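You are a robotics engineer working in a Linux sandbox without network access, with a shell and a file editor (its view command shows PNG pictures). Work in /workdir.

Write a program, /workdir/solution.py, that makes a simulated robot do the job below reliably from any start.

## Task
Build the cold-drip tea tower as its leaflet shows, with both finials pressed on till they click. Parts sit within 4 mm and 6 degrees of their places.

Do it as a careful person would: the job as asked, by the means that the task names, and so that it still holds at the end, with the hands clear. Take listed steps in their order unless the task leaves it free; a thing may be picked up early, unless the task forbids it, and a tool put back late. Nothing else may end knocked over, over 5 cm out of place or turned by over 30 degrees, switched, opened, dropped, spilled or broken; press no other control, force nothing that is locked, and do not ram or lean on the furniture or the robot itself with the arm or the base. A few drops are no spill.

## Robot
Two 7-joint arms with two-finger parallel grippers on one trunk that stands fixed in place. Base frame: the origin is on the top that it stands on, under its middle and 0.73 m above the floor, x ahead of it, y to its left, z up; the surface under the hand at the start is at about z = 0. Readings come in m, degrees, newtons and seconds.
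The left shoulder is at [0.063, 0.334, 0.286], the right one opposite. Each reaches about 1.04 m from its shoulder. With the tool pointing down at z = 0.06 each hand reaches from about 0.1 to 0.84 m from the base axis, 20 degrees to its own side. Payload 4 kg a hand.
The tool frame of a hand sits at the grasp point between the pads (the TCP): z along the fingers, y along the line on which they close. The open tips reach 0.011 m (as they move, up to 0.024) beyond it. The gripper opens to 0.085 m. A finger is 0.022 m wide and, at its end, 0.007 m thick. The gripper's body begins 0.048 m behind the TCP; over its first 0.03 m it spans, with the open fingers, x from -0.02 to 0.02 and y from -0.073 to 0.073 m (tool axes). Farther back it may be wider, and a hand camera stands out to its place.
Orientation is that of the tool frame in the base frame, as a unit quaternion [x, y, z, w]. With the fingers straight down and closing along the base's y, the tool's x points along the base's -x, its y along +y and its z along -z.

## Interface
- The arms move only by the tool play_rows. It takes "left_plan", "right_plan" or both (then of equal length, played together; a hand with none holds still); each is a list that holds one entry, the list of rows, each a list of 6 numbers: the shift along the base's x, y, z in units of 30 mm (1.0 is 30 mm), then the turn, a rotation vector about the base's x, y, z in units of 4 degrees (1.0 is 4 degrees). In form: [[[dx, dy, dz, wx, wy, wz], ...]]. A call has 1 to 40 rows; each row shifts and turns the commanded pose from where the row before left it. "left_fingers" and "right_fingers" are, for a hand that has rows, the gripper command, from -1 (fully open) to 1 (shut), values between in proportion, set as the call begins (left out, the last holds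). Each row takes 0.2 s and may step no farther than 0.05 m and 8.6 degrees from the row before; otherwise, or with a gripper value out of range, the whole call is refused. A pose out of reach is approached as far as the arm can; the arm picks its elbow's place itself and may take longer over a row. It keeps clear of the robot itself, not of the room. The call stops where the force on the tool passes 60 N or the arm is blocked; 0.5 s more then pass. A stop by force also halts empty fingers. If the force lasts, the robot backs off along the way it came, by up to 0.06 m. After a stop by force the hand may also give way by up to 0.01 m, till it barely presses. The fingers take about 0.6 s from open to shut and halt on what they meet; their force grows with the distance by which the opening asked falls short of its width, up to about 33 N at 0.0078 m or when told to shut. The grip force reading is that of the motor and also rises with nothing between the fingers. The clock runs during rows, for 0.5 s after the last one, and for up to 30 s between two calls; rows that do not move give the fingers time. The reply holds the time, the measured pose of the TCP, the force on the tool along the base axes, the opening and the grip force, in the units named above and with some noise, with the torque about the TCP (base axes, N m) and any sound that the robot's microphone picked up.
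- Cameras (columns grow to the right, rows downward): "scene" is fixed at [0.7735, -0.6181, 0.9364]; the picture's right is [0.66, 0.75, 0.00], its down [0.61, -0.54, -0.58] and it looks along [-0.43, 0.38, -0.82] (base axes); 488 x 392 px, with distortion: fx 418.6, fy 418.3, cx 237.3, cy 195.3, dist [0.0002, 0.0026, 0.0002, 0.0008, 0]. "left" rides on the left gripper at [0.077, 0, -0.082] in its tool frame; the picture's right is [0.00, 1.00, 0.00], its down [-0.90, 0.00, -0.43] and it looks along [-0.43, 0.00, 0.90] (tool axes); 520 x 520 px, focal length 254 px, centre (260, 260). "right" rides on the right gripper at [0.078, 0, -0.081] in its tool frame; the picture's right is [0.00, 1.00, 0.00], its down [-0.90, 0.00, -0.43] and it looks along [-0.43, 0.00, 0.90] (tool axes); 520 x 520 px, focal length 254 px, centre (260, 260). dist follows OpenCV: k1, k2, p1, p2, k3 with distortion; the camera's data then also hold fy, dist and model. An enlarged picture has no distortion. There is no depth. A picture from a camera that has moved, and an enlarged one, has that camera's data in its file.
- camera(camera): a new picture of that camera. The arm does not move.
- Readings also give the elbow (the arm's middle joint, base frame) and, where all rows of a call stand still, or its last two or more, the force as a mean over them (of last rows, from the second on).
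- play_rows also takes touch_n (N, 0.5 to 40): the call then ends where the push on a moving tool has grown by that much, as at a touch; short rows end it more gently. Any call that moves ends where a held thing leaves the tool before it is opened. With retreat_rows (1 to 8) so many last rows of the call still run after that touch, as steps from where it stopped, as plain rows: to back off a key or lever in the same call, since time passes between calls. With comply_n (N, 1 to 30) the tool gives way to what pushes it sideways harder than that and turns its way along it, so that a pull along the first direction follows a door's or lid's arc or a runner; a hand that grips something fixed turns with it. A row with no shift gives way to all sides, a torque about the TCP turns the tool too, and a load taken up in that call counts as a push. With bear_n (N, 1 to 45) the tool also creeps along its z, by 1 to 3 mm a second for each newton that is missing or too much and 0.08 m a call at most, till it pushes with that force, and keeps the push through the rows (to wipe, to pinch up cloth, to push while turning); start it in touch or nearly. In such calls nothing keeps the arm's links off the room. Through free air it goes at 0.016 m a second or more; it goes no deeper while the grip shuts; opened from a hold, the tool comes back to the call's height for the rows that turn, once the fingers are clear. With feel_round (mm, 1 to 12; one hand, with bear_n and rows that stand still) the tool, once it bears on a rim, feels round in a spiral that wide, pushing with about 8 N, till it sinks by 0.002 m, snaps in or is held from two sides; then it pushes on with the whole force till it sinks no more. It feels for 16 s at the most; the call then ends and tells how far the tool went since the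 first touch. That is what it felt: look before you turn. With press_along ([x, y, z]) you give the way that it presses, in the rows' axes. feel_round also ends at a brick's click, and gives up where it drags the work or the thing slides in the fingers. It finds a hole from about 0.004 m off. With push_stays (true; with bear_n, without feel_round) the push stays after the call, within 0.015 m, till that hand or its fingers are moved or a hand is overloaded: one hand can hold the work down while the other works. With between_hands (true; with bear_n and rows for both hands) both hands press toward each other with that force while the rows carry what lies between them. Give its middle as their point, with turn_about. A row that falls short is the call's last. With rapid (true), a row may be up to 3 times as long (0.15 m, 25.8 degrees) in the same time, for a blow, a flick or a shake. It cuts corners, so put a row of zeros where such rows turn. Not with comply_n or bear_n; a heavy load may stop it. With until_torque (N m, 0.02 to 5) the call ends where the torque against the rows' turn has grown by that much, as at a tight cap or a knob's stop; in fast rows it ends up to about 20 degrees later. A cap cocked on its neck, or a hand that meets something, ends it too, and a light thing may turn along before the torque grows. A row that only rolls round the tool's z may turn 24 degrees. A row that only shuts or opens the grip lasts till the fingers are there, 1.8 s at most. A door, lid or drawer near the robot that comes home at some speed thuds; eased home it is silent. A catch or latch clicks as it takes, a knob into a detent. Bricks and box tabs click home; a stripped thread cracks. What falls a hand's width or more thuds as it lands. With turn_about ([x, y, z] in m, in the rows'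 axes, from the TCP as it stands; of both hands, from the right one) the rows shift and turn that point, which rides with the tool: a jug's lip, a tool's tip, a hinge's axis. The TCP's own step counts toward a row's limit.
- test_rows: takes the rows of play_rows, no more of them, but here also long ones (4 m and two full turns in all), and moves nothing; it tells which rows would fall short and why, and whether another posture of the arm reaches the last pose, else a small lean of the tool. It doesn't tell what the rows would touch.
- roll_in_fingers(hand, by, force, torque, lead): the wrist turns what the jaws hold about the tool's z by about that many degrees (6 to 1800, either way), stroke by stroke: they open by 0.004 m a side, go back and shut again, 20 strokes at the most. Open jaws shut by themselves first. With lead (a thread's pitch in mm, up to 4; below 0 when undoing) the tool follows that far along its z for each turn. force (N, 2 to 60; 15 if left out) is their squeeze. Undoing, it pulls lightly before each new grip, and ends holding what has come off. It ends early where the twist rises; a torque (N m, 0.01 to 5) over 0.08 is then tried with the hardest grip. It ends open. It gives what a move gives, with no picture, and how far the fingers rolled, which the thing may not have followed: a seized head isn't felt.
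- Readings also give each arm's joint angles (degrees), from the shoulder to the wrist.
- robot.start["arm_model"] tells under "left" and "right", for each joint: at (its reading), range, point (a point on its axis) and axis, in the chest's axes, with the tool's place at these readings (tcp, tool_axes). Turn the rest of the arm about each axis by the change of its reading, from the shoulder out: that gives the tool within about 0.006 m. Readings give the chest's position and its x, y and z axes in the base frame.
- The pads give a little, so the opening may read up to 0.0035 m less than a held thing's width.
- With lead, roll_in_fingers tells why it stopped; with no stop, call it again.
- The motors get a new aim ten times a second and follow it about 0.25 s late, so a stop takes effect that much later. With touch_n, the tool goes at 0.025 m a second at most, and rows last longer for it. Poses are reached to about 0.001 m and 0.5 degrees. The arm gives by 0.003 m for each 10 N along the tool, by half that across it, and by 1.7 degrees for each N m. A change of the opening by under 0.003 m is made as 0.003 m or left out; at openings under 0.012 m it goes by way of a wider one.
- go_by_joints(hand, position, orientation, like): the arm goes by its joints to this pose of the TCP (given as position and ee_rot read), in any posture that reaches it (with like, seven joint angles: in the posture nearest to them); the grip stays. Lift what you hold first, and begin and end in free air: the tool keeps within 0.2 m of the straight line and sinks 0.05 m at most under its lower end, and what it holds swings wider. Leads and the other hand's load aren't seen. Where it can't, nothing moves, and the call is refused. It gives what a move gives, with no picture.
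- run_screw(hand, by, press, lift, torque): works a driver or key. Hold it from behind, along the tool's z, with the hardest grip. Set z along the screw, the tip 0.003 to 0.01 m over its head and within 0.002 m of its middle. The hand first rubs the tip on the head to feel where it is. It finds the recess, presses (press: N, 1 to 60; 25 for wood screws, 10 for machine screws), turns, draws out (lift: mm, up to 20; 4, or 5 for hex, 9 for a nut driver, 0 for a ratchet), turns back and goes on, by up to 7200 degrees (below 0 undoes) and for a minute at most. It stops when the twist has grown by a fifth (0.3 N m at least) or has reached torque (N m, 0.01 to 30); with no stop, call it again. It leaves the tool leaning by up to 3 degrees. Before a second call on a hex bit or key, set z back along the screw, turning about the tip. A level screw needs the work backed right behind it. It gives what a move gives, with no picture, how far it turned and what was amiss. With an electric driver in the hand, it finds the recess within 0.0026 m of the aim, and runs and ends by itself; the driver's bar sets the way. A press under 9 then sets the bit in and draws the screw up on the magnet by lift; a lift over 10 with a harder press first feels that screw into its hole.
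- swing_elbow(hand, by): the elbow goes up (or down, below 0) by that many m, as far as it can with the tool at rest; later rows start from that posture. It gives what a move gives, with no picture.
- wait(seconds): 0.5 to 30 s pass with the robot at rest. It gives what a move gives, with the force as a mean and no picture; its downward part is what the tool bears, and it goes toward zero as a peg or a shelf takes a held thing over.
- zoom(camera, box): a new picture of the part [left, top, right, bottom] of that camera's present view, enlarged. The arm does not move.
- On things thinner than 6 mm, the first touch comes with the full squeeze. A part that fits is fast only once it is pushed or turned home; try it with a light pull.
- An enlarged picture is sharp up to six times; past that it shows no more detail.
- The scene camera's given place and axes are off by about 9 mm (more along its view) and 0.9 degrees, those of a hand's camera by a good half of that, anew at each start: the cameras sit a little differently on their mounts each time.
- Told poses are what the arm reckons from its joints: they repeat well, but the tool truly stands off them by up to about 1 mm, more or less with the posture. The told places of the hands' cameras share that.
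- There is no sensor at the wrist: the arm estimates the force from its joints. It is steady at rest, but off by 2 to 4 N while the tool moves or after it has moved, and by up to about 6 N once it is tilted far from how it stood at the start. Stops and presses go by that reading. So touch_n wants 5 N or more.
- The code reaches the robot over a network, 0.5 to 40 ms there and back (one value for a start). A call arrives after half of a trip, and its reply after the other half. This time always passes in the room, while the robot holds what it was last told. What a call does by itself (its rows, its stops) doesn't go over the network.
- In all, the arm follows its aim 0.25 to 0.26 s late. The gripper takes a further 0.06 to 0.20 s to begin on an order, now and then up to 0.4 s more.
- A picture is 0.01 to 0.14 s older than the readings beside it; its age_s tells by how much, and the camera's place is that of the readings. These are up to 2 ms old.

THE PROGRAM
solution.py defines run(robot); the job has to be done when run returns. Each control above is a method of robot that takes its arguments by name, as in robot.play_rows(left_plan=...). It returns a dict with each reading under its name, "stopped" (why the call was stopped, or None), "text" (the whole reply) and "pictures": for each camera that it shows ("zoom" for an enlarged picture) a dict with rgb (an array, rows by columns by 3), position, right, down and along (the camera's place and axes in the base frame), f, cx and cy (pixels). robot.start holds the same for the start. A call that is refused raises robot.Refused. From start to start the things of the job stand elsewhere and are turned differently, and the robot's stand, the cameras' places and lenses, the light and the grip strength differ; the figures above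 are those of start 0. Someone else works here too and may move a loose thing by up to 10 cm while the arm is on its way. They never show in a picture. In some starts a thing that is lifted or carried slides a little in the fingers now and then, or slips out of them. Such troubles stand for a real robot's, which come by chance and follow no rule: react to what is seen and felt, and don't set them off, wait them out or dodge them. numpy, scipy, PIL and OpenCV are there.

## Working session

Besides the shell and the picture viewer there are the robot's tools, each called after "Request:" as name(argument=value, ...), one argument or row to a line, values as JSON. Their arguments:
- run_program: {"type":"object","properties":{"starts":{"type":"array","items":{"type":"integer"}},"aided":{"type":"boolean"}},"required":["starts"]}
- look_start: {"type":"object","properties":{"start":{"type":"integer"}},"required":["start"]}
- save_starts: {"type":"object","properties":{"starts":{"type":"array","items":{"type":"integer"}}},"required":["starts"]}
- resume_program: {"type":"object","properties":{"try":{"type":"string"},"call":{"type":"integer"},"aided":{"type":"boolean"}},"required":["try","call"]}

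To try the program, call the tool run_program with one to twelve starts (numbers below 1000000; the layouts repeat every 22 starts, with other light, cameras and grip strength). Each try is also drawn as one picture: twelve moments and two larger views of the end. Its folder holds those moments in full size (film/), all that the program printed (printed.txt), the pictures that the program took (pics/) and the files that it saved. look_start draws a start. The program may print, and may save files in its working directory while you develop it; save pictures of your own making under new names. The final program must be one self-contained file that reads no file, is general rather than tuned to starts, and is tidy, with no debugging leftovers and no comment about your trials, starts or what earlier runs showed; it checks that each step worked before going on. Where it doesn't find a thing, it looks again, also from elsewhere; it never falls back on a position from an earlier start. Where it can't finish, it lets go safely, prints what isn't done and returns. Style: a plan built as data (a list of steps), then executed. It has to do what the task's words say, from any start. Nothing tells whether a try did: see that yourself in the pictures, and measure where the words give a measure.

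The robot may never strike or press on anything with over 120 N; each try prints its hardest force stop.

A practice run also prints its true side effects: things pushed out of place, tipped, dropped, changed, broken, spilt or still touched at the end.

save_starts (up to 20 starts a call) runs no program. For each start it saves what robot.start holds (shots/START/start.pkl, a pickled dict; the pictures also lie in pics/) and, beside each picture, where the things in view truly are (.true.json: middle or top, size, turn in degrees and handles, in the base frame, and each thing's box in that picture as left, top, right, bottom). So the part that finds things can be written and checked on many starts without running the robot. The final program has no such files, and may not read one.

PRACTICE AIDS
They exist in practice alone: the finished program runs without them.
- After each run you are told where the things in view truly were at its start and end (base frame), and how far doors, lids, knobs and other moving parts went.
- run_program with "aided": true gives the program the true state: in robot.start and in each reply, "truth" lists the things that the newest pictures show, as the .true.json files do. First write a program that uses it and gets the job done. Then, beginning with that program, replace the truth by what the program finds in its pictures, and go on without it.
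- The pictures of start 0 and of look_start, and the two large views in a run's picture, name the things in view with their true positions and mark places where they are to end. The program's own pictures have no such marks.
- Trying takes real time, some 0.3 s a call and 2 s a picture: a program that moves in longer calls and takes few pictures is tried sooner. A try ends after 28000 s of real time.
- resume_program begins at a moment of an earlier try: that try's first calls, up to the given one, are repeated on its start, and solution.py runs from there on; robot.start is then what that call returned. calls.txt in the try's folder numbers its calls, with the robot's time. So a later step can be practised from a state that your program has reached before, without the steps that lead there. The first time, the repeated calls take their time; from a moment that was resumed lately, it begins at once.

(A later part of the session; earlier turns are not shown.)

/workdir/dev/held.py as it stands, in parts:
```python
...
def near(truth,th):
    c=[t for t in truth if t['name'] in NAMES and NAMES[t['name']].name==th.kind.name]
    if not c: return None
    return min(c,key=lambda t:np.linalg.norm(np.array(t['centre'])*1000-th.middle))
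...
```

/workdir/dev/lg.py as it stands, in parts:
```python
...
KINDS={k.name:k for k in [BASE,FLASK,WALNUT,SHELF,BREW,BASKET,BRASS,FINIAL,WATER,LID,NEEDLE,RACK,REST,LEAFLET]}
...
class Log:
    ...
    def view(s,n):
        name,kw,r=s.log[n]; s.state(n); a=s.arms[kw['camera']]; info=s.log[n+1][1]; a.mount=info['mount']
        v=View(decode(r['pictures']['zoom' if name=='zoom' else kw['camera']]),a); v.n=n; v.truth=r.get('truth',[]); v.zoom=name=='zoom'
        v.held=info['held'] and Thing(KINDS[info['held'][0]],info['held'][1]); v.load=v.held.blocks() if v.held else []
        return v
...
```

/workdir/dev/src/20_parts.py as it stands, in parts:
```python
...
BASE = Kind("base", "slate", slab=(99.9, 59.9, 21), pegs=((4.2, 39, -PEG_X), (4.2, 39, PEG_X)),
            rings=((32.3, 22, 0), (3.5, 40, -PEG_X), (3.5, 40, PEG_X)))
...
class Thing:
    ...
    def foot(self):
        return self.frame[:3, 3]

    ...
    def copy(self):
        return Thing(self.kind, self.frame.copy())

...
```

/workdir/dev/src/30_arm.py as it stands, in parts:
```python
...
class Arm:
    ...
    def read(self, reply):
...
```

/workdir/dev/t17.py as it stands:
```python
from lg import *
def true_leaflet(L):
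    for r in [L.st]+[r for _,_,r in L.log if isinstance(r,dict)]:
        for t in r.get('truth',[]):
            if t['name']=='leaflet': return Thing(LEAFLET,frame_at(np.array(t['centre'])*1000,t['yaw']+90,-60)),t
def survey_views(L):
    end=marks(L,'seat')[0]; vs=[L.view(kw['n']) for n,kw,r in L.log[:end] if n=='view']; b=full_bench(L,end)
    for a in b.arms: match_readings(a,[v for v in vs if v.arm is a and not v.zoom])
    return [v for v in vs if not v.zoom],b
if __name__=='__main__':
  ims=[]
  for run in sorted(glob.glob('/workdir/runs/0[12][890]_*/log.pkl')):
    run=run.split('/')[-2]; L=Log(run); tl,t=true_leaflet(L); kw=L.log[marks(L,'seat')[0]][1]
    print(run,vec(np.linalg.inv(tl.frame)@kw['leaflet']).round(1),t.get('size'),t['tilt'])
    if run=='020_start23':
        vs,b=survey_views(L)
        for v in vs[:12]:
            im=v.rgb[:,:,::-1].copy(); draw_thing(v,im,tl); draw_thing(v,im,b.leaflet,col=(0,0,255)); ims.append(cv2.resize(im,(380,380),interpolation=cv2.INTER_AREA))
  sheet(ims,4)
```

Request:
run_program(
  starts=[31,35,38,43,29,36],
  aided=true,
)

```text
start 31: the program ran to its end; ended at 702 s after 438 calls; force stops 0; side effects: none; picture: runs/022_start31/film.png
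truly, at the start (base frame, m): tower base middle [0.304, -0.201, 0.02], turned 44.0 degrees; drip flask middle [0.428, 0.011, 0.04], turned -28.0 degrees; walnut column middle [0.669, -0.291, 0.067], turned 114.0 degrees; brass column middle [0.605, -0.32, 0.059], turned 114.0 degrees; tower shelf middle [0.455, -0.374, 0.021], turned 143.0 degrees; walnut column middle [0.638, -0.223, 0.067], turned 114.0 degrees; brass column middle [0.574, -0.251, 0.059], turned 114.0 degrees; tower shelf middle [0.4, -0.445, 0.021], turned 143.0 degrees; short brew glass middle [0.147, 0.155, 0.032], turned 14.0 degrees; leaf basket middle [0.252, 0.025, 0.024], turned -39.0 degrees; tall water glass middle [0.056, -0.206, 0.044], turned -2.0 degrees; tank lid middle [0.141, -0.133, 0.009], turned -133.0 degrees; drip needle middle [0.58, -0.178, 0.071], turned 114.0 degrees; tower finial middle [0.508, -0.126, 0.011], turned -23.0 degrees; tower finial middle [0.219, 0.112, 0.011], turned -175.0 degrees; leaflet middle [0.258, -0.573, 0.133], turned 138.0 degrees
truly, at the end (base frame, m): tower base middle [0.304, -0.201, 0.02], turned 44.0 degrees; drip flask middle [0.304, -0.201, 0.056], turned -75.0 degrees; walnut column middle [0.348, -0.159, 0.083], turned 158.0 degrees; brass column middle [0.261, -0.242, 0.18], turned 173.0 degrees; tower shelf middle [0.304, -0.201, 0.217], turned -136.0 degrees; walnut column middle [0.261, -0.242, 0.083], turned -157.0 degrees; brass column middle [0.347, -0.16, 0.18], turned 113.0 degrees; tower shelf middle [0.305, -0.2, 0.122], turned -136.0 degrees; short brew glass middle [0.306, -0.201, 0.145], turned -2.0 degrees; leaf basket middle [0.307, -0.2, 0.163], turned -40.0 degrees; tall water glass middle [0.304, -0.202,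 0.252], turned -32.0 degrees; tank lid middle [0.303, -0.202, 0.299], turned -119.0 degrees; drip needle middle [0.303, -0.202, 0.277], turned 98.0 degrees; tower finial middle [0.261, -0.242, 0.236], turned 29.0 degrees; tower finial middle [0.348, -0.16, 0.236], turned -74.0 degrees; leaflet middle [0.258, -0.573, 0.133], turned 138.0 degrees
panel 6: seat the finial (second): the finial is not where it was
The tower is built.
t 702.4 real 1044

start 35: the program ran to its end; ended at 836 s after 511 calls; force stops 0; side effects: none; picture: runs/022_start35/film.png
truly, at the start (base frame, m): tower base middle [0.38, 0.069, 0.02], turned 6.0 degrees; drip flask middle [0.318, 0.255, 0.04], turned 170.0 degrees; walnut column middle [0.618, 0.29, 0.067], turned 172.0 degrees; brass column middle [0.608, 0.221, 0.059], turned 172.0 degrees; tower shelf middle [0.587, 0.082, 0.021], turned -171.0 degrees; walnut column middle [0.544, 0.301, 0.067], turned 172.0 degrees; brass column middle [0.534, 0.232, 0.059], turned 172.0 degrees; tower shelf middle [0.602, -0.007, 0.021], turned -171.0 degrees; short brew glass middle [-0.069, 0.118, 0.032], turned -124.0 degrees; leaf basket middle [0.213, 0.116, 0.024], turned 175.0 degrees; tall water glass middle [0.231, -0.102, 0.044], turned -77.0 degrees; tank lid middle [0.142, 0.199, 0.009], turned 157.0 degrees; drip needle middle [0.475, 0.276, 0.071], turned 172.0 degrees; tower finial middle [0.152, 0.323, 0.011], turned -164.0 degrees; tower finial middle [0.388, 0.319, 0.011], turned 97.0 degrees; leaflet middle [0.59, -0.191, 0.133], turned -179.0 degrees
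truly, at the end (base frame, m): tower base middle [0.38, 0.069, 0.02], turned 6.0 degrees; drip flask middle [0.381, 0.069, 0.056], turned 160.0 degrees; walnut column middle [0.44, 0.075, 0.083], turned 132.0 degrees; brass column middle [0.44, 0.075, 0.18], turned -168.0 degrees; tower shelf middle [0.38, 0.07, 0.217], turned -174.0 degrees; walnut column middle [0.321, 0.063, 0.083], turned 147.0 degrees; brass column middle [0.321, 0.063, 0.18], turned -168.0 degrees; tower shelf middle [0.38, 0.069, 0.122], turned -174.0 degrees; short brew glass middle [0.381, 0.069, 0.145], turned 153.0 degrees; leaf basket middle [0.382, 0.07, 0.163], turned 175.0 degrees; tall water glass middle [0.381, 0.069, 0.252], turned -41.0 degrees; tank lid middle [0.381, 0.069, 0.299], turned -138.0 degrees; drip needle middle [0.381, 0.069, 0.277], turned 133.0 degrees; tower finial middle [0.44, 0.075, 0.236], turned 169.0 degrees; tower finial middle [0.321, 0.063, 0.236], turned -58.0 degrees; leaflet middle [0.59, -0.191, 0.133], turned -179.0 degrees
panel 4: seat the brew glass: the brew glass is not where it was
panel 6: seat the finial (second): no clear path for the right hand
The tower is built.
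t 835.9 real 1240

start 38: the program ran to its end; ended at 769 s after 479 calls; force stops 0; side effects: none; picture: runs/022_start38/film.png
truly, at the start (base frame, m): tower base middle [0.265, -0.288, 0.02], turned -141.0 degrees; drip flask middle [0.129, 0.123, 0.04], turned -80.0 degrees; walnut column middle [0.679, -0.325, 0.067], turned 122.0 degrees; brass column middle [0.619, -0.362, 0.059], turned 122.0 degrees; tower shelf middle [0.489, -0.353, 0.021], turned 130.0 degrees; walnut column middle [0.639, -0.261, 0.067], turned 122.0 degrees; brass column middle [0.579, -0.299, 0.059], turned 122.0 degrees; tower shelf middle [0.42, -0.411, 0.021], turned 130.0 degrees; short brew glass middle [0.412, -0.144, 0.032], turned -33.0 degrees; leaf basket middle [0.275, -0.067, 0.024], turned 35.0 degrees; tall water glass middle [0.149, -0.204, 0.044], turned -93.0 degrees; tank lid middle [0.398, -0.034, 0.009], turned 173.0 degrees; drip needle middle [0.574, -0.225, 0.071], turned 122.0 degrees; tower finial middle [0.057, -0.063, 0.011], turned 35.0 degrees; leaflet middle [0.265, -0.622, 0.133], turned 136.0 degrees; shelf rest middle [0.455, -0.382, 0.008], turned 130.0 degrees
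truly, at the end (base frame, m): tower base middle [0.265, -0.288, 0.02], turned -141.0 degrees; drip flask middle [0.265, -0.288, 0.056], turned -114.0 degrees; walnut column middle [0.311, -0.251, 0.083], turned 161.0 degrees; brass column middle [0.311, -0.251, 0.18], turned 161.0 degrees; tower shelf middle [0.265, -0.288, 0.217], turned -141.0 degrees; walnut column middle [0.218, -0.325, 0.083], turned -139.0 degrees; tower shelf middle [0.265, -0.288, 0.122], turned -141.0 degrees; short brew glass middle [0.265, -0.288, 0.145], turned -69.0 degrees; leaf basket middle [0.265, -0.288, 0.163], turned 30.0 degrees; tall water glass middle [0.264, -0.289, 0.252], turned -69.0 degrees; tank lid middle [0.264, -0.289, 0.299], turned 136.0 degrees; drip needle middle [0.264, -0.288, 0.277], turned 116.0 degrees; tower finial middle [0.218, -0.325, 0.236], turned -79.0 degrees; tower finial middle [0.311, -0.251, 0.236], turned 42.0 degrees; leaflet middle [0.265, -0.622, 0.133], turned 136.0 degrees
panel 2: seat the flask: the flask is not where it was
The tower is built.
t 769.3 real 1138

start 43: the program ran to its end; ended at 832 s after 499 calls; force stops 0; side effects: none; picture: runs/022_start43/film.png
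truly, at the start (base frame, m): tower base middle [0.302, 0.25, 0.02], turned -95.0 degrees; drip flask middle [0.139, 0.251, 0.04], turned 73.0 degrees; walnut column middle [0.651, 0.316, 0.067], turned -153.0 degrees; brass column middle [0.683, 0.253, 0.059], turned -153.0 degrees; tower shelf middle [0.625, 0.097, 0.021], turned -174.0 degrees; walnut column middle [0.585, 0.281, 0.067], turned -153.0 degrees; brass column middle [0.617, 0.219, 0.059], turned -153.0 degrees; tower shelf middle [0.635, 0.008, 0.021], turned -174.0 degrees; short brew glass middle [0.099, 0.056, 0.032], turned -67.0 degrees; leaf basket middle [0.279, -0.044, 0.024], turned -105.0 degrees; tall water glass middle [0.166, 0.155, 0.044], turned 44.0 degrees; tank lid middle [0.376, -0.024, 0.009], turned 156.0 degrees; drip needle middle [0.543, 0.22, 0.071], turned -153.0 degrees; tower finial middle [0.429, 0.267, 0.011], turned 74.0 degrees; leaflet middle [0.581, -0.234, 0.133], turned 171.0 degrees; shelf rest middle [0.63, 0.053, 0.008], turned -174.0 degrees
truly, at the end (base frame, m): tower base middle [0.302, 0.25, 0.02], turned -95.0 degrees; drip flask middle [0.302, 0.25, 0.056], turned 68.0 degrees; walnut column middle [0.296, 0.191, 0.083], turned 127.0 degrees; brass column middle [0.308, 0.31, 0.18], turned -68.0 degrees; tower shelf middle [0.303, 0.25, 0.217], turned -95.0 degrees; walnut column middle [0.308, 0.31, 0.083], turned 71.0 degrees; brass column middle [0.297, 0.191, 0.18], turned 128.0 degrees; tower shelf middle [0.303, 0.25, 0.122], turned -95.0 degrees; short brew glass middle [0.303, 0.249, 0.145], turned -1.0 degrees; leaf basket middle [0.303, 0.25, 0.163], turned -81.0 degrees; tall water glass middle [0.303, 0.249, 0.252], turned 36.0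 degrees; tank lid middle [0.304, 0.248, 0.299], turned 175.0 degrees; drip needle middle [0.304, 0.248, 0.277], turned -128.0 degrees; tower finial middle [0.297, 0.191, 0.236], turned -48.0 degrees; tower finial middle [0.308, 0.31, 0.236], turned -116.0 degrees; leaflet middle [0.581, -0.234, 0.133], turned 171.0 degrees
panel 2: seat the walnut column (second): the walnut column is not where it was
panel 6: seat the finial (second): the finial is not where it was
The tower is built.
t 832.4 real 1204

start 29: the program ran to its end; ended at 808 s after 481 calls; force stops 0; side effects: none; picture: runs/022_start29/film.png
truly, at the start (base frame, m): tower base middle [0.426, -0.153, 0.02], turned 39.0 degrees; drip flask middle [0.177, -0.195, 0.04], turned -33.0 degrees; walnut column middle [0.659, -0.352, 0.067], turned 126.0 degrees; brass column middle [0.602, -0.394, 0.059], turned 126.0 degrees; tower shelf middle [0.503, -0.423, 0.021], turned 149.0 degrees; walnut column middle [0.615, -0.292, 0.067], turned 126.0 degrees; brass column middle [0.558, -0.333, 0.059], turned 126.0 degrees; tower shelf middle [0.456, -0.5, 0.021], turned 149.0 degrees; short brew glass middle [0.249, 0.097, 0.032], turned 34.0 degrees; leaf basket middle [0.222, -0.065, 0.024], turned 169.0 degrees; tall water glass middle [0.291, -0.001, 0.044], turned 6.0 degrees; tank lid middle [0.258, -0.243, 0.009], turned 45.0 degrees; drip needle middle [0.548, -0.26, 0.071], turned 126.0 degrees; tower finial middle [0.114, -0.028, 0.011], turned -143.0 degrees; tower finial middle [0.152, 0.109, 0.011], turned 46.0 degrees; leaflet middle [0.295, -0.594, 0.133], turned 131.0 degrees
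truly, at the end (base frame, m): tower base middle [0.426, -0.153, 0.02], turned 39.0 degrees; drip flask middle [0.427, -0.153, 0.056], turned -69.0 degrees; walnut column middle [0.472, -0.115, 0.083], turned 166.0 degrees; brass column middle [0.38, -0.191, 0.18], turned 176.0 degrees; tower shelf middle [0.427, -0.153, 0.122], turned -141.0 degrees; walnut column middle [0.38, -0.191, 0.083], turned 180.0 degrees; brass column middle [0.473, -0.115, 0.18], turned -150.0 degrees; tower shelf middle [0.426, -0.152, 0.217], turned -141.0 degrees; short brew glass middle [0.427, -0.152, 0.145], turned -1.0 degrees; leaf basket middle [0.426, -0.152, 0.163], turned -136.0 degrees; tall water glass middle [0.427, -0.152, 0.252], turned -32.0 degrees; tank lid middle [0.427, -0.152, 0.299], turned 54.0 degrees; drip needle middle [0.427, -0.151, 0.277], turned 136.0 degrees; tower finial middle [0.38, -0.191, 0.236], turned -56.0 degrees; tower finial middle [0.473, -0.115, 0.236], turned 143.0 degrees; leaflet middle [0.295, -0.594, 0.133], turned 131.0 degrees
panel 6: seat the finial (second): no clear path for the right hand
panel 6: seat the finial (second): the finial is not where it was
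The tower is built.
t 807.9 real 1219

start 36: the program ran to its end; ended at 726 s after 445 calls; force stops 0; side effects: none; picture: runs/022_start36/film.png
truly, at the start (base frame, m): tower base middle [0.299, -0.167, 0.02], turned -47.0 degrees; drip flask middle [0.132, 0.211, 0.04], turned 62.0 degrees; walnut column middle [0.681, -0.311, 0.067], turned 138.0 degrees; brass column middle [0.634, -0.363, 0.059], turned 138.0 degrees; tower shelf middle [0.476, -0.378, 0.021], turned 158.0 degrees; walnut column middle [0.625, -0.261, 0.067], turned 138.0 degrees; brass column middle [0.578, -0.314, 0.059], turned 138.0 degrees; tower shelf middle [0.443, -0.462, 0.021], turned 158.0 degrees; short brew glass middle [-0.007, -0.199, 0.032], turned -113.0 degrees; leaf basket middle [0.246, 0.067, 0.024], turned -93.0 degrees; tall water glass middle [0.151, -0.242, 0.044], turned 106.0 degrees; tank lid middle [0.484, -0.046, 0.009], turned 19.0 degrees; drip needle middle [0.553, -0.244, 0.071], turned 138.0 degrees; tower finial middle [0.161, 0.031, 0.011], turned -179.0 degrees; tower finial middle [0.411, -0.092, 0.011], turned 59.0 degrees; leaflet middle [0.291, -0.58, 0.133], turned 129.0 degrees
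truly, at the end (base frame, m): tower base middle [0.299, -0.167, 0.02], turned -47.0 degrees; drip flask middle [0.299, -0.166, 0.056], turned 91.0 degrees; walnut column middle [0.34, -0.21, 0.083], turned 92.0 degrees; brass column middle [0.34, -0.21, 0.18], turned 92.0 degrees; tower shelf middle [0.299, -0.166, 0.122], turned 134.0 degrees; walnut column middle [0.258, -0.123, 0.083], turned -103.0 degrees; brass column middle [0.258, -0.124, 0.18], turned -58.0 degrees; tower shelf middle [0.299, -0.167, 0.217], turned 133.0 degrees; short brew glass middle [0.299, -0.166, 0.145], turned 51.0 degrees; leaf basket middle [0.298, -0.166, 0.163], turned -125.0 degrees; tall water glass middle [0.3, -0.166, 0.252], turned 134.0 degrees; tank lid middle [0.3, -0.166, 0.299], turned 1.0 degrees; drip needle middle [0.3, -0.166, 0.277], turned 122.0 degrees; tower finial middle [0.34, -0.21, 0.236], turned -74.0 degrees; tower finial middle [0.258, -0.124, 0.236], turned -67.0 degrees; leaflet middle [0.291, -0.58, 0.133], turned 129.0 degrees
The tower is built.
t 725.7 real 1078
```

```bash
cd /workdir/dev; cat held.py; cat lg.py; cat rec.py tail.py; ls ../runs/022_start31 ../runs/022_start31/pics | head -30; du -sh ../runs; df -h /workdir | tail -1
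```

```text
from lg import *
def near(truth,th):
    c=[t for t in truth if t['name'] in NAMES and NAMES[t['name']].name==th.kind.name]
    if not c: return None
    return min(c,key=lambda t:np.linalg.norm(np.array(t['centre'])*1000-th.middle))
def f1(v): return '('+' '.join('%.1f'%x for x in v)+')'
def report(run,only=None):
    L=Log(run); line=''; truth=[]; lines=[]
    for i,(n,kw,r) in enumerate(L.log):
        if isinstance(r,dict) and r.get('truth'): truth=r['truth']
        if n=='mark' and kw['name'] in('seat','press'):
            lines.append(line); line='%d %s:'%(i,kw['arg'][9:].replace('seat the ','').replace(' column','').replace('(first)','1').replace('(second)','2')[:18]); first=True
        if n=='mark' and kw['name']=='line_up': first=True
        if n=='mark' and kw['name']=='lower' and first and kw['held']:
            first=False
            h,k,f=kw['held'][0]; base=Thing(BASE,kw['things'][0][1]); t=near(truth,base)
            if t: d=base.foot-np.array(t['centre'])*1000; line+=' | %s base%s %.1f°'%(h[0],f1([d[0],d[1],base.foot[2]]),wrap(2*(base.heading-t['yaw']))/2)
            # held error at the last fit_held
            j=max((j for j in range(i) if L.log[j][0]=='fit' and L.log[j][1]['who']=='fit_held'),default=None)
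            if j and i-j<12:
                js=[x for x in range(j-3,j+1) if L.log[x][0]=='fit']; qs=[L.log[x][1]['q'] for x in js]; w=int(np.argmax(np.subtract(qs,[0,.03,.04,.09][:len(qs)])))
                th=Thing(KINDS[k],L.log[js[w]][1]['after'][0]); th0=Thing(KINDS[k],L.log[js[w]][1]['before'][0]); t=near(truth,th)
                if t: c=np.array(t['centre'])*1000; line+=' h%d q%.2f err%s slip%.0f tl%.0f'%(w,qs[w],f1(th.middle-c),np.linalg.norm(th0.middle-c),t['tilt'])
        if n=='fit' and kw['who']=='inspect': line+=' insp q%.2f %.1f'%(kw['q'],np.linalg.norm((kw['after'][0]-kw['before'][0])[:3,3]))
        if n=='play_rows' and 'touch_n' in kw: 
            h='left' if 'left_plan' in kw else 'right'
            if r['stopped']: line+=' S%d@%.0f'%(kw['touch_n'],r[h+'_position'][2]*1000)
        if isinstance(r,dict) and 'heard' in r.get('text',''): line+=' '+[l for l in r['text'].split('\n') if 'heard' in l][0][7:]
        if n=='setback': line+=' !!'+kw['text'][-30:]
    lines.append(line)
    for l in lines:
        if l and (only is None or only(l)): print(l)
if __name__=='__main__':
    odd=lambda l: '!!' in l or l.count('|')>1 or l.count('insp')>1 or 'S14' in l or 'thud' in l or any(h in l for h in(' h1',' h2',' h3'))
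    args=[a for a in sys.argv[1:] if a!='-a']
    for a in args:
      for run in sorted(glob.glob('/workdir/runs/'+a+'/log.pkl')):
        run=run.split('/')[-2]; print('=====',run); report(run,None if '-a' in sys.argv else odd)
from ov import *
KINDS={k.name:k for k in [BASE,FLASK,WALNUT,SHELF,BREW,BASKET,BRASS,FINIAL,WATER,LID,NEEDLE,RACK,REST,LEAFLET]}
def read(run):
    return pickle.load(open(glob.glob(f'/workdir/runs/{run}/log.pkl')[0],'rb'))
class Log:
    def __init__(s,run):
        s.run=run; s.st,s.log=read(run); s.arms={h:Arm(h,s.st) for h in ('left','right')}
    def state(s,i):
        """arms as after entry i"""
        for n,kw,r in s.log[i::-1]:
            if isinstance(r,dict) and 'left_position' in r:
                for a in s.arms.values(): a.held=None; a.read(r)
                return r
    def bench(s,i):
        s.state(i); b=Bench(list(s.arms.values()))
        for n,kw,r in s.log[i::-1]:
            if n=='mark':
                b.edge=kw['edge']; b.leaflet=None if kw['leaflet'] is None else Thing(LEAFLET,kw['leaflet'])
                th=[Thing(KINDS[k],f) for k,f in kw['things']]; b.base=th[0] if th else None; b.loose=th[1:]
                for h,m in kw['mounts'].items(): s.arms[h].mount=m
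                break
        return b
    def view(s,n):
        name,kw,r=s.log[n]; s.state(n); a=s.arms[kw['camera']]; info=s.log[n+1][1]; a.mount=info['mount']
        v=View(decode(r['pictures']['zoom' if name=='zoom' else kw['camera']]),a); v.n=n; v.truth=r.get('truth',[]); v.zoom=name=='zoom'
        v.held=info['held'] and Thing(KINDS[info['held'][0]],info['held'][1]); v.load=v.held.blocks() if v.held else []
        return v
    def show(s,a=0,b=None):
        for i,(n,kw,r) in list(enumerate(s.log))[a:b]:
            if n=='view': continue
            if n=='mark': print(i,'##',kw['name'],kw['arg'])
            elif n=='setback': print(i,'!!',kw)
            elif n=='fit':
                d=np.linalg.inv(kw['before'][0])@kw['after'][0]
                print(i,'   fit',kw['who'],kw['kinds'][0],len(kw['kinds']),'q %.2f'%kw['q'],(kw['after'][0]-kw['before'][0])[:3,3].round(1),vec(d)[3:].round(1))
            elif isinstance(r,str): print(i,n,'REFUSED',r[:200])
            elif n in('camera','zoom'): print(i,n,kw['camera'],kw.get('box',''))
            else:
                h=kw.get('hand') or ('left' if 'left_plan' in kw else 'right'); s.state(i); A=s.arms[h]
                opt={k:v for k,v in kw.items() if not k.endswith('plan') and k not in('position','orientation','like','hand')}
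                ex=[l for l in r['text'].split('\n') if any(w in l for w in('reach','heard','felt','sank','went','meet'))]
                print(i,n[:4],h[0],len(kw.get(h+'_plan',[[]])[0]),{k[-7:]:np.round(v,2).tolist() for k,v in opt.items()} or '','t%.0f'%r['time'],A.pose.round(1),'o%.1f'%A.opening,'f',A.force.round(0),'q3 %.0f'%A.joints[2],(r['stopped'] or '')[:50],[e[:260] for e in ex] or '')
def full_bench(L,i):
    b=L.bench(i); kw=next(kw for n,kw,r in L.log[i::-1] if n=='mark'); nbuilt=kw['nbuilt']
    th=b.loose; steps=[s for s in PLAN if s.action=='seat']
    b.built=dict(zip(steps,th[:nbuilt])); rest=th[nbuilt:]; b.holders=[t for t in rest if t.kind in(RACK,REST)]; b.loose=[t for t in rest if t.kind not in(RACK,REST)]
    return b
def marks(L,name,arg=''): return [i for i,(n,kw,r) in enumerate(L.log) if n=='mark' and kw['name']==name and arg in kw['arg']]
if __name__=='__main__':
    L=Log(sys.argv[1]); L.show(*[int(x) for x in sys.argv[2:]])

import pickle as _pk, time as _tm
class _Rec:
    def __init__(s,robot): s._r=robot; s.start=robot.start; s.Refused=robot.Refused; s.log=[]; s.n=0; s.t0=_tm.time()
    def __getattr__(s,name):
        def f(**kw):
            try: r=getattr(s._r,name)(**kw)
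            except s.Refused as e:
                s.log.append((name,kw,str(e))); raise
            q=dict(r); q['pictures']={k:{**p,'rgb':cv2.imencode('.png',np.ascontiguousarray(p['rgb']))[1]} for k,p in r.get('pictures',{}).items()}
            s.log.append((name,kw,q)); return r
        return f
    def save(s): _pk.dump((s.start,s.log),open('log.pkl','wb'))

# ---- dev only
_run=run; _LOG=[]
def _wrap_fit():
    global fit
    f0=fit
    def fit(views,things,freedoms,blocks):
        b=[t.frame.copy() for t in things]; q=f0(views,things,freedoms,blocks)
        fr=sys._getframe(1)
        while fr.f_code.co_name in('fit_any_way','fit_loose','fit_best','fit_tower','<listcomp>'): fr=fr.f_back
        who=fr.f_code.co_name
        if who!='find': _R.log.append(('fit',dict(who=who,q=q,kinds=[t.kind.name for t in things],before=b,after=[t.frame.copy() for t in things],freedoms=np.array(freedoms,float),views=[v.n for v in views],blocks=[(x.frame,x.half,x.round) for x in blocks]),None))
        return q
import sys,traceback
def run(robot):
    global _R
    _R=_Rec(robot); _wrap_fit()
    p0=Rig.picture
    def picture(s,arm,around=None,margin=0):
        v=p0(s,arm,around,margin); v.n=len(_R.log)-1
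        _R.log.append(('view',dict(n=v.n,mount=arm.mount.copy(),held=arm.held and (arm.held.kind.name,arm.held.frame.copy())),None)); return v
    Rig.picture=picture
    def mark(name):
        m=getattr(Builder,name)
        def w(s,*a,**k):
            b=s.bench
            _R.log.append(('mark',dict(name=name,arg=str(a[0]) if a and isinstance(a[0],(Step,Exception)) else '',things=[(t.kind.name,t.frame.copy()) for t in b.things()],nbuilt=len(b.built),held=[(x.name,x.held.kind.name,x.held.frame.copy()) for x in b.arms if x.held],edge=b.edge,leaflet=b.leaflet and b.leaflet.frame,mounts={x.name:x.mount.copy() for x in b.arms}),None))
            try: return m(s,*a,**k)
            except Setback as e:
                if name in('seat','press','get_ready','recover'): _R.log.append(('setback',dict(text=str(e),where=[f'{f.name}' for f in traceback.extract_tb(e.__traceback__) if f.name!='w']),None))
                raise
        setattr(Builder,name,w)
    for n in ('get_ready','seat','press','recover','pick','line_up','let_go','shift','search','put_down','find_tower','stand_back','lower'):
        if hasattr(Builder,n): mark(n)
    try: _run(_R)
    finally:
        _R.save(); print('t',[r['time'] for _,_,r in _R.log if isinstance(r,dict) and 'time' in r][-1],'real',round(_tm.time()-_R.t0))
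../runs/022_start31:
calls.txt
film
film.png
log.pkl
pics
printed.txt
solution.py

../runs/022_start31/pics:
000_left.json
000_left.png
000_right.json
000_right.png
000_scene.json
000_scene.png
010_left.json
010_left.png
011_right.json
011_right.png
015_left.json
015_left.png
017_left.json
017_left.png
019_left.json
019_left.png
022_left.json
022_left.png
028_right.json
028_right.png
3.7G	../runs
/dev/vda        252G  5.3G   76G   7% /
```

View /workdir/runs/022_start31/film.png

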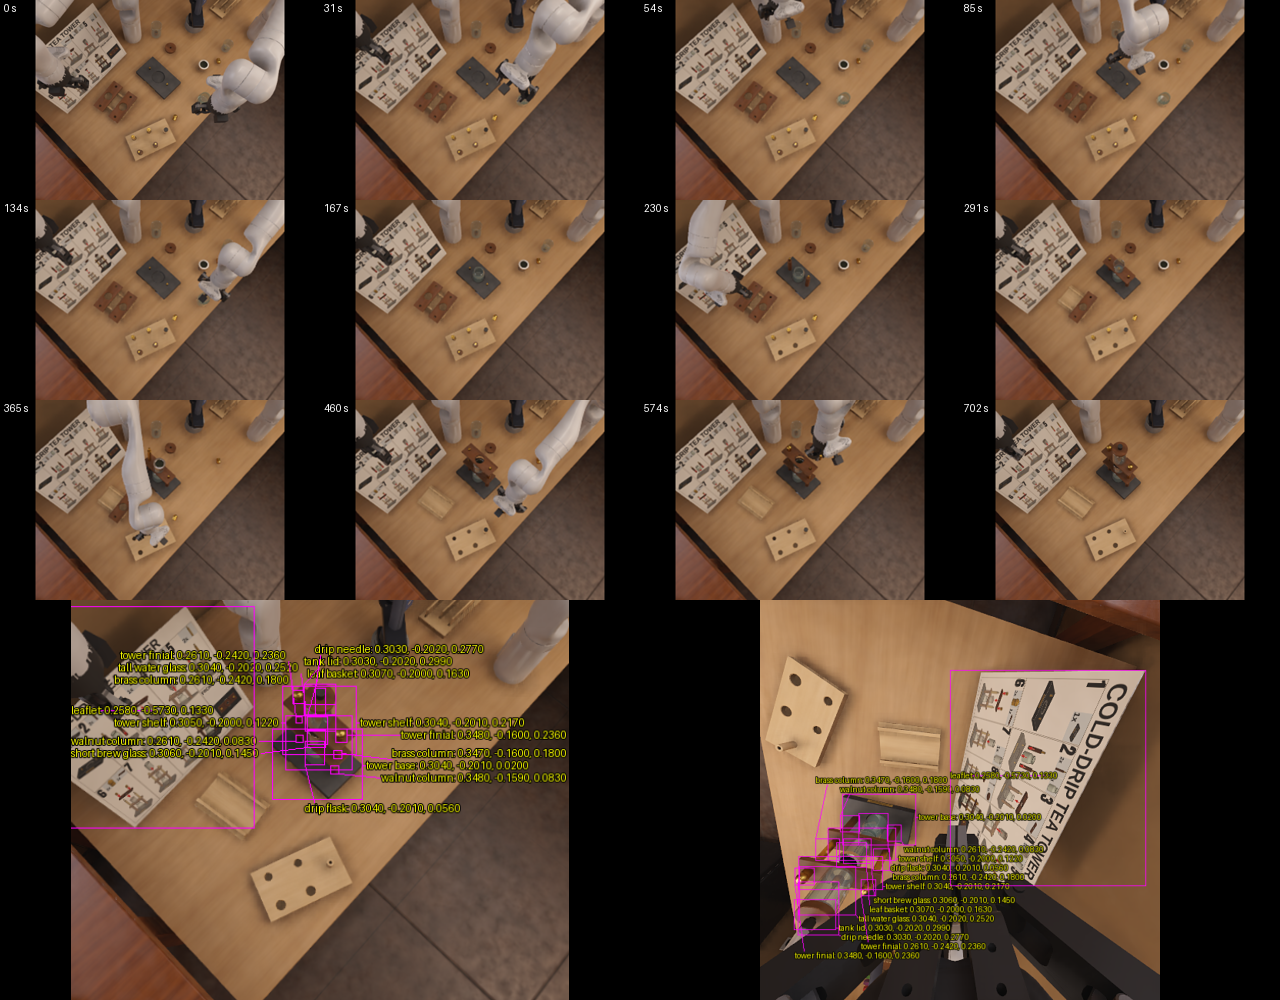

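```bash
cd /workdir/dev; python - <<'E'
s=open('held.py').read()
a=s.index("                js=[x for x in range(j-3"); b=s.index("                th=Thing(KINDS[k],L.log[js[w]]")
s=s[:a]+"""                js=[j]
                while L.log[js[0]-1][0]=='fit' and L.log[js[0]-1][1]['who']=='fit_held': js.insert(0,js[0]-1)
                qs=[L.log[x][1]['q'] for x in js]; hc=[0]+[v for n_ in range(len(js)//2) for v in(.03+.002*abs(-8+8*n_),.2)]; w=int(np.argmax(np.subtract(qs,hc)))
"""+s[b:]
s=s.replace("th0=Thing(KINDS[k],L.log[js[w]][1]['before'][0])","th0=Thing(KINDS[k],L.log[js[0]][1]['before'][0])").replace("i-j<12","i-j<16")
s=s.replace("' h%d q%.2f","' %s q%.2f").replace("%(w,qs[w]","%('still' if w==0 else 'SLIDE' if w%2 else 'SWING',qs[w]").replace("(' h1',' h2',' h3')","('SLIDE','SWING')")
open('held.py','w').write(s)
E
python held.py -a '022_start31'; python held.py '022_*'
```

```text
===== 022_start31
102 flask: | l base(0.9 0.5 -0.7) -0.0° SLIDE q0.63 err(-0.6 -1.4 16.9) slip16 tl0 S8@68 insp q0.76 0.5
160 walnut 1: | r base(0.9 0.0 -0.5) -0.0° still q0.74 err(1.1 -0.1 14.8) slip15 tl0 S8@114 insp q0.88 0.2
223 walnut 2: | r base(0.4 -0.6 -0.6) -0.0° still q0.85 err(1.2 -0.6 15.0) slip15 tl0 S8@113 insp q0.91 0.2
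281 shelf: | r base(0.6 -0.1 0.4) -0.1° still q0.62 err(-0.4 -0.3 14.7) slip15 tl0 S8@136 insp q0.74 0.3
332 brew glass: | r base(0.9 -0.1 -0.5) -0.0° still q0.66 err(-0.3 0.1 15.7) slip16 tl0 S8@166 insp q0.82 0.6
389 leaf basket: | l base(0.8 0.5 -1.3) -0.0° still q0.62 err(0.1 -0.7 14.1) slip14 tl0 S8@197 insp q0.72 1.3
440 brass 1: | r base(0.5 -0.2 -1.2) -0.1° still q0.77 err(1.4 -0.7 15.7) slip16 tl0 S8@209 insp q0.88 0.3
500 brass 2: | r base(0.9 -0.2 -1.1) -0.2° still q0.79 err(0.7 -1.7 15.3) slip15 tl0 S8@207 insp q0.91 0.6
559 shelf: | r base(1.0 0.2 -0.7) -0.1° still q0.64 err(1.3 -0.6 15.2) slip15 tl0 S8@230 insp q0.81 0.6
610 finial 1: | l base(1.0 0.2 -0.7) -0.1° | l base(1.5 1.1 -1.0) -0.1° still q0.84 err(0.9 -0.1 14.7) slip15 tl0 S8@251 insp q0.82 0.1
752 press the finial 1: insp q0.84 0.1 S18@274 snap
764 finial 2: | r base(1.5 0.7 0.0) -0.0° S8@30 !!the finial is not where it was
868 finial 2: | r base(1.0 -0.1 -0.7) -0.1° still q0.81 err(0.3 -0.0 14.8) slip15 tl1 S8@252 insp q0.82 0.4
949 press the finial 2: insp q0.82 0.5 S18@274 snap
961 water glass: | l base(1.3 -0.1 -0.6) -0.0° still q0.61 err(0.3 0.1 15.4) slip15 tl0 S8@285 insp q0.69 0.4
1019 lid: | l base(1.1 0.4 -1.5) 0.1° still q0.61 err(1.5 0.5 14.9) slip15 tl0 S8@317 insp q0.84 1.3
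1069 drip needle: | l base(1.3 0.1 -1.9) 0.0° still q0.71 err(1.5 -0.0 14.5) slip15 tl0 S8@339 insp q0.86 0.8
===== 022_start29
103 flask: | l base(-0.1 -0.0 -0.7) 0.1° SLIDE q0.58 err(-1.6 -1.5 18.0) slip17 tl0 S8@67 insp q0.74 0.6
449 brass 1: | r base(1.1 0.9 -0.8) 0.1° SLIDE q0.83 err(1.7 0.9 13.8) slip15 tl0 S8@208 insp q0.87 0.6
566 shelf: | r base(1.0 0.8 -0.7) 0.3° SLIDE q0.72 err(0.3 -0.6 8.2) slip14 tl0 S8@234 insp q0.76 0.1
617 finial 1: | l base(1.0 0.8 -0.7) 0.3° | l base(1.0 0.9 -1.4) 0.2° SLIDE q0.80 err(0.7 -0.9 18.1) slip17 tl0 S8@252 insp q0.81 0.2
769 finial 2: | r base(0.8 0.3 0.0) 0.2° S8@28 !! clear path for the right hand
840 finial 2: | r base(0.8 0.3 0.0) 0.2° S8@74 !!the finial is not where it was
945 finial 2: | r base(0.8 0.3 0.0) 0.2° | r base(0.6 0.3 -1.6) 0.1° SLIDE q0.85 err(0.7 0.8 16.2) slip15 tl0 S8@252 insp q0.80 0.5
1096 water glass: | r base(1.1 0.9 -1.5) 0.2° SLIDE q0.75 err(-1.4 0.5 9.8) slip14 tl0 S8@287 insp q0.87 0.5
===== 022_start31
102 flask: | l base(0.9 0.5 -0.7) -0.0° SLIDE q0.63 err(-0.6 -1.4 16.9) slip16 tl0 S8@68 insp q0.76 0.5
610 finial 1: | l base(1.0 0.2 -0.7) -0.1° | l base(1.5 1.1 -1.0) -0.1° still q0.84 err(0.9 -0.1 14.7) slip15 tl0 S8@251 insp q0.82 0.1
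764 finial 2: | r base(1.5 0.7 0.0) -0.0° S8@30 !!the finial is not where it was
===== 022_start35
162 walnut 1: | l base(0.4 -0.3 -0.6) -0.3° SLIDE q0.82 err(-0.8 -1.1 13.5) slip15 tl0 S8@114 insp q0.93 0.4
284 shelf: | r base(0.6 -0.0 -1.5) -0.0° SLIDE q0.75 err(-0.1 1.0 8.6) slip14 tl1 S8@138 insp q0.82 0.5
337 brew glass: !!brew glass is not where it was
366 brew glass: | r base(1.0 -0.4 -2.4) -0.0° SLIDE q0.55 err(0.8 0.5 19.2) slip17 tl2 S8@168 S14@168 | r base(1.1 -0.1 -1.3) -0.2° still q0.56 err(1.6 0.1 16.3) slip16 tl2 S8@168 S14@168 | r base(1.5 -0.0 -1.0) -0.4° still q0.56 err(-0.1 0.3 16.8) slip17 tl2 S8@168 insp q0.85 0.7
551 leaf basket: | r base(2.3 0.2 -0.5) -0.5° SLIDE q0.74 err(0.3 0.3 11.5) slip12 tl0 S8@198 insp q0.62 1.3
724 shelf: | r base(1.8 0.1 -1.2) -0.1° SLIDE q0.70 err(0.4 -0.1 13.8) slip14 tl0 S8@228 insp q0.82 0.9
777 finial 1: | r base(1.8 0.1 -1.2) -0.1° S8@29 S8@26 | r base(2.0 0.3 -0.9) -0.2° SLIDE q0.82 err(0.8 1.2 16.5) slip16 tl0 S8@251 insp q0.83 0.9
1028 finial 2: | r base(1.8 0.4 0.0) -0.2° !! clear path for the right hand
1179 finial 2: | r base(1.7 0.6 -2.4) -0.5° SLIDE q0.84 err(1.8 0.4 11.2) slip14 tl2 insp q0.83 0.9
===== 022_start36
275 shelf: | r base(0.4 1.3 -0.3) 0.5° SLIDE q0.67 err(0.0 -0.2 13.9) slip14 tl0 S8@132 insp q0.78 0.5
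558 shelf: | r base(0.4 1.3 -1.4) 0.3° SLIDE q0.72 err(0.6 0.7 13.5) slip14 tl0 S8@229 insp q0.83 0.5
609 finial 1: | r base(0.4 1.3 -1.4) 0.3° | r base(0.2 1.2 -0.6) 0.4° SLIDE q0.85 err(0.4 0.5 15.7) slip15 tl1 S8@251 insp q0.80 0.3
757 finial 2: | r base(0.1 0.7 0.0) 0.3° S8@28 | l base(0.3 1.4 -1.4) 0.4° SLIDE q0.86 err(0.7 1.1 15.3) slip15 tl0 S8@251 insp q0.82 0.2
1021 lid: | l base(0.8 0.9 -1.7) 0.4° SLIDE q0.73 err(0.2 -0.5 12.8) slip14 tl0 insp q0.84 0.1
===== 022_start38
132 flask: !!the flask is not where it was
269 walnut 2: | r base(-1.2 -0.3 -0.8) -0.3° SLIDE q0.85 err(-0.0 0.1 18.5) slip14 tl0 S8@106 insp q0.92 0.5
328 shelf: | r base(-1.1 -0.2 -0.6) -0.3° SLIDE q0.65 err(-0.0 0.1 13.4) slip14 tl0 S8@135 insp q0.82 0.2
381 brew glass: | l base(0.1 0.8 -0.6) -0.1° SLIDE q0.69 err(1.2 1.6 12.8) slip14 tl0 insp q0.78 0.8
438 leaf basket: | l base(0.0 0.7 -0.9) -0.1° SLIDE q0.67 err(0.7 1.0 13.0) slip14 tl1 S8@197 insp q0.65 0.5
671 finial 1: | r base(-1.1 0.5 -0.8) -0.7° S8@32 | r base(-0.9 0.9 -0.8) -0.5° SLIDE q0.81 err(1.4 -0.4 15.8) slip15 tl0 S8@253 insp q0.85 0.2
825 finial 2: | l base(-0.6 0.6 0.0) -0.5° S8@28 S8@30 | l base(0.6 0.6 -0.3) -0.2° still q0.82 err(0.8 0.6 14.6) slip15 tl1 insp q0.83 0.0
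1037 water glass: | l base(0.1 1.0 0.0) -0.2° SLIDE q0.65 err(1.7 0.4 14.1) slip15 tl0 insp q0.69 0.6
===== 022_start43
100 flask: | r base(0.5 -0.3 -0.7) -0.3° SLIDE q0.65 err(0.7 -1.2 16.5) slip16 tl0 S8@71 insp q0.71 0.3
222 walnut 2: !!nut column is not where it was
258 walnut 2: | l base(0.9 0.8 -0.9) -0.3° SLIDE q0.82 err(-0.7 1.8 17.7) slip13 tl0 S8@109 insp q0.87 0.3
324 shelf: | r base(0.8 -0.2 -0.5) -0.3° SLIDE q0.54 err(1.8 1.3 7.2) slip14 tl0 S8@140 insp q0.85 0.4
379 brew glass: | r base(1.0 -0.3 -0.8) -0.4° SLIDE q0.54 err(-1.0 1.0 18.5) slip17 tl1 S8@169 insp q0.79 0.8
548 brass 2: | l base(0.6 0.4 -0.3) -0.4° SLIDE q0.85 err(-0.2 0.1 14.5) slip14 tl0 S8@207 insp q0.88 0.4
663 finial 1: | r base(1.3 -0.6 -1.6) -0.3° S8@32 | r base(1.1 -0.0 -1.5) -0.3° SLIDE q0.84 err(0.9 0.7 14.5) slip14 tl1 S8@251 insp q0.79 0.5
817 finial 2: | l base(1.4 0.3 -0.0) -0.6° S8@28 !!the finial is not where it was
977 finial 2: | l base(1.4 0.3 -0.0) -0.6° | l base(0.3 0.6 -1.1) -0.3° SLIDE q0.79 err(0.4 0.7 15.6) slip15 tl2 S8@253 insp q0.86 0.4
1127 water glass: | r base(1.2 0.0 -1.3) -0.3° SLIDE q0.62 err(1.0 0.5 10.3) slip14 tl0 S8@290 insp q0.84 0.4
```

```bash
cd /workdir/dev; cat t21.py; ls ../runs; cat ov.py | head -40
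```

```text
from held import *
from t17 import survey_views
for run in sorted(glob.glob('/workdir/runs/'+sys.argv[1]+'/log.pkl')):
    run=run.split('/')[-2]; L=Log(run); print('=====',run); survey_views(L); out=[]
    for i,(n,kw,r) in enumerate(L.log):
        if n=='zoom' and L.log[i+2][0]=='fit' and L.log[i+2][1]['who']=='fit_held':
            fs=[L.log[i+2+k][1] for k in range(4)]; k=KINDS[fs[0]['kinds'][0]]
            th=Thing(k,fs[0]['before'][0]); t=near(r['truth'],th); c=np.array(t['centre'])*1000
            v=L.view(i); A=v.arm; A.held=th; A.grip=np.linalg.inv(v.tool)@th.frame; R=frame_at([0,0,0],A.pose[3])[:3,:3]; b=f1((th.middle-c)@R); t0=time.time()
            f0=th.frame; q=fit_held(v,A); e=(th.middle-c)@R
            if np.abs(f0-th.frame).max()>1.2 or abs(e).max()>1.6: print(i,kw['camera'][0],k.name[:6],'b',b,'q%.2f'%q,f1(e),'tilt %.1f'%angle_between(th.axis,UP),t['tilt'],'%.1fs'%(time.time()-t0))
002_start1
004_start1
005_start1
006_start1
007_start1
008_start1
009_start1
010_start1
011_start1
012_start0
012_start10
012_start4
013_start0
013_start1
014_start3
015_start22
015_start23
015_start24
015_start25
015_start26
015_start27
015_start28
015_start29
015_start30
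015_start31
015_start32
016_start23
016_start25
017_start23
017_start25
018_start22
018_start24
018_start25
018_start26
018_start27
018_start28
019_start22
019_start24
020_start23
020_start25
020_start26
020_start27
020_start28
020_start29
020_start30
020_start31
020_start32
020_start33
020_start34
020_start35
021_start23
021_start25
021_start26
021_start31
021_start33
021_start35
022_start29
022_start31
022_start35
022_start36
022_start38
022_start43
import sys,glob,pickle,json,time; sys.path.insert(0,'/workdir/dev')
from layouts import *
def corners(b):
    if b.round: P=np.vstack([circle(b.half[0],z,count=32) for z in (-b.half[2],b.half[2])])
    else: P=np.array(list(itertools.product(*[(-h,h) for h in b.half])))
    return placed(b.frame,P)
def draw_blocks(v,im,blocks,col=(0,255,0),k=1):
    for b in blocks:
        P=corners(b); P=P[within(v.frame,P)[:,2]>3]
        if len(P)<3: continue
        uv=np.clip((v.project(P)+0.5)*k-0.5,-3000,3000)
        cv2.polylines(im,[cv2.convexHull((uv*16).astype(np.int32))],True,col,1,cv2.LINE_AA,4)
def old_view(name,st,mount):
    d=pickle.load(open(name+'.pkl','rb')); h='left' if 'left_position' in d['tool'] else 'right'
    a=Arm(h,st); a.read(d['tool']); a.mount=mount; d['rgb']=cv2.imread(name+'.png')[:,:,::-1]; v=View(d,a); v.truth=d['truth']; return v
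def sheet(ims,c,fn='/workdir/dev/a.png'):
    ims=list(ims)
    while len(ims)%c: ims.append(ims[0]*0)
    cv2.imwrite(fn,np.vstack([np.hstack(ims[i:i+c]) for i in range(0,len(ims),c)]))
ALL=dict(NAMES); ALL.update({'column rack':RACK,'shelf rest':REST})
def decode(p): return {**p,'rgb':cv2.imdecode(p['rgb'],1)}
def true_things(T):
    out=[]
    for t in T:
        if t['name'] in ALL:
            k=ALL[t['name']]; c=np.array(t['centre'])*1000.
            f=frame_at(c,t['yaw']+180,t['tilt']) if t['tilt']>30 else frame_at(c,t['yaw'])
            f[:3,3]=c-f[:3,2]*k.height/2
            if k in (RACK,REST): f[2,3]=0
            th=Thing(k,f)
            if not any(o.kind is k and np.linalg.norm(o.foot-th.foot)<8 for o in out): out.append(th)
    return out
def load(run):
    st,log=pickle.load(open(glob.glob(f'/workdir/runs/{run}/log.pkl')[0],'rb'))
    arms={h:Arm(h,st) for h in ('left','right')}; views=[]; T=list(st.get('truth',[])); phase='survey'
    for name,kw,r in log:
        if name=='calib': phase='calib'
        if not isinstance(r,dict): continue
        for a in arms.values():
            if a.name+'_position' in r: a.read(r)
```

```bash
cd /workdir/dev; cat > held_set.py <<'E'
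from held import *
from t17 import survey_views
S=[]
for run in sorted(glob.glob('/workdir/runs/02[0-9]*/log.pkl')):
    run=run.split('/')[-2]; L=Log(run)
    try: survey_views(L)
    except Exception as e: print(run,e); continue
    fresh=False
    for i,(n,kw,r) in enumerate(L.log):
        if n=='mark' and kw['name']=='pick': fresh=True
        if n=='zoom' and i+2<len(L.log) and L.log[i+2][0]=='fit' and L.log[i+2][1]['who']=='fit_held' and fresh and r.get('truth'):
            fresh=False
            f=L.log[i+2][1]; k=KINDS[f['kinds'][0]]
            th=Thing(k,f['before'][0]); t=near(r['truth'],th)
            if not t: continue
            v=L.view(i); A=v.arm
            m=next((kw2 for n2,kw2,_ in L.log[i:] if n2=='mark'),None)
            base=Thing(BASE,m['things'][0][1]); tb=near(r['truth'],base)
            berr=np.append((base.foot-np.array(tb['centre'])*1000)[:2],base.foot[2]) if tb else None
            import copy
            v.arm=copy.copy(A); v.rgb=cv2.imencode('.png',v.rgb)[1]
            S.append(dict(run=run,i=i,view=v,frame=th.frame,kind=k.name,true=np.array(t['centre'])*1000,tilt=t['tilt'],berr=berr))
pickle.dump(S,open('held.pkl','wb')); print(len(S))
E
time python held_set.py; cat layouts.py | head -12
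```

```text
250
import json,pickle,glob,numpy as np,time
src=''.join(open(f).read() for f in sorted(glob.glob('/workdir/dev/src/[1-7]*.py')))
exec(compile(src,'src','exec'))
NAMES={'tower base':BASE,'drip flask':FLASK,'walnut column':WALNUT,'brass column':BRASS,'tower shelf':SHELF,'short brew glass':BREW,'leaf basket':BASKET,'tall water glass':WATER,'tank lid':LID,'drip needle':NEEDLE,'tower finial':FINIAL}
def thing_of(t):
    k=NAMES[t['name']]; c=np.array(t['centre'])*1000.
    f=frame_at(c,t['yaw']+180,t['tilt']) if t['tilt']>30 else frame_at(c,t['yaw'])
    f[:3,3]=c-f[:3,2]*k.height/2
    return Thing(k,f)
def truth_of(s):
    th={}
    for c in ['scene','left','right']:
real	0m11.374s
user	0m10.626s
sys	0m0.825s
```

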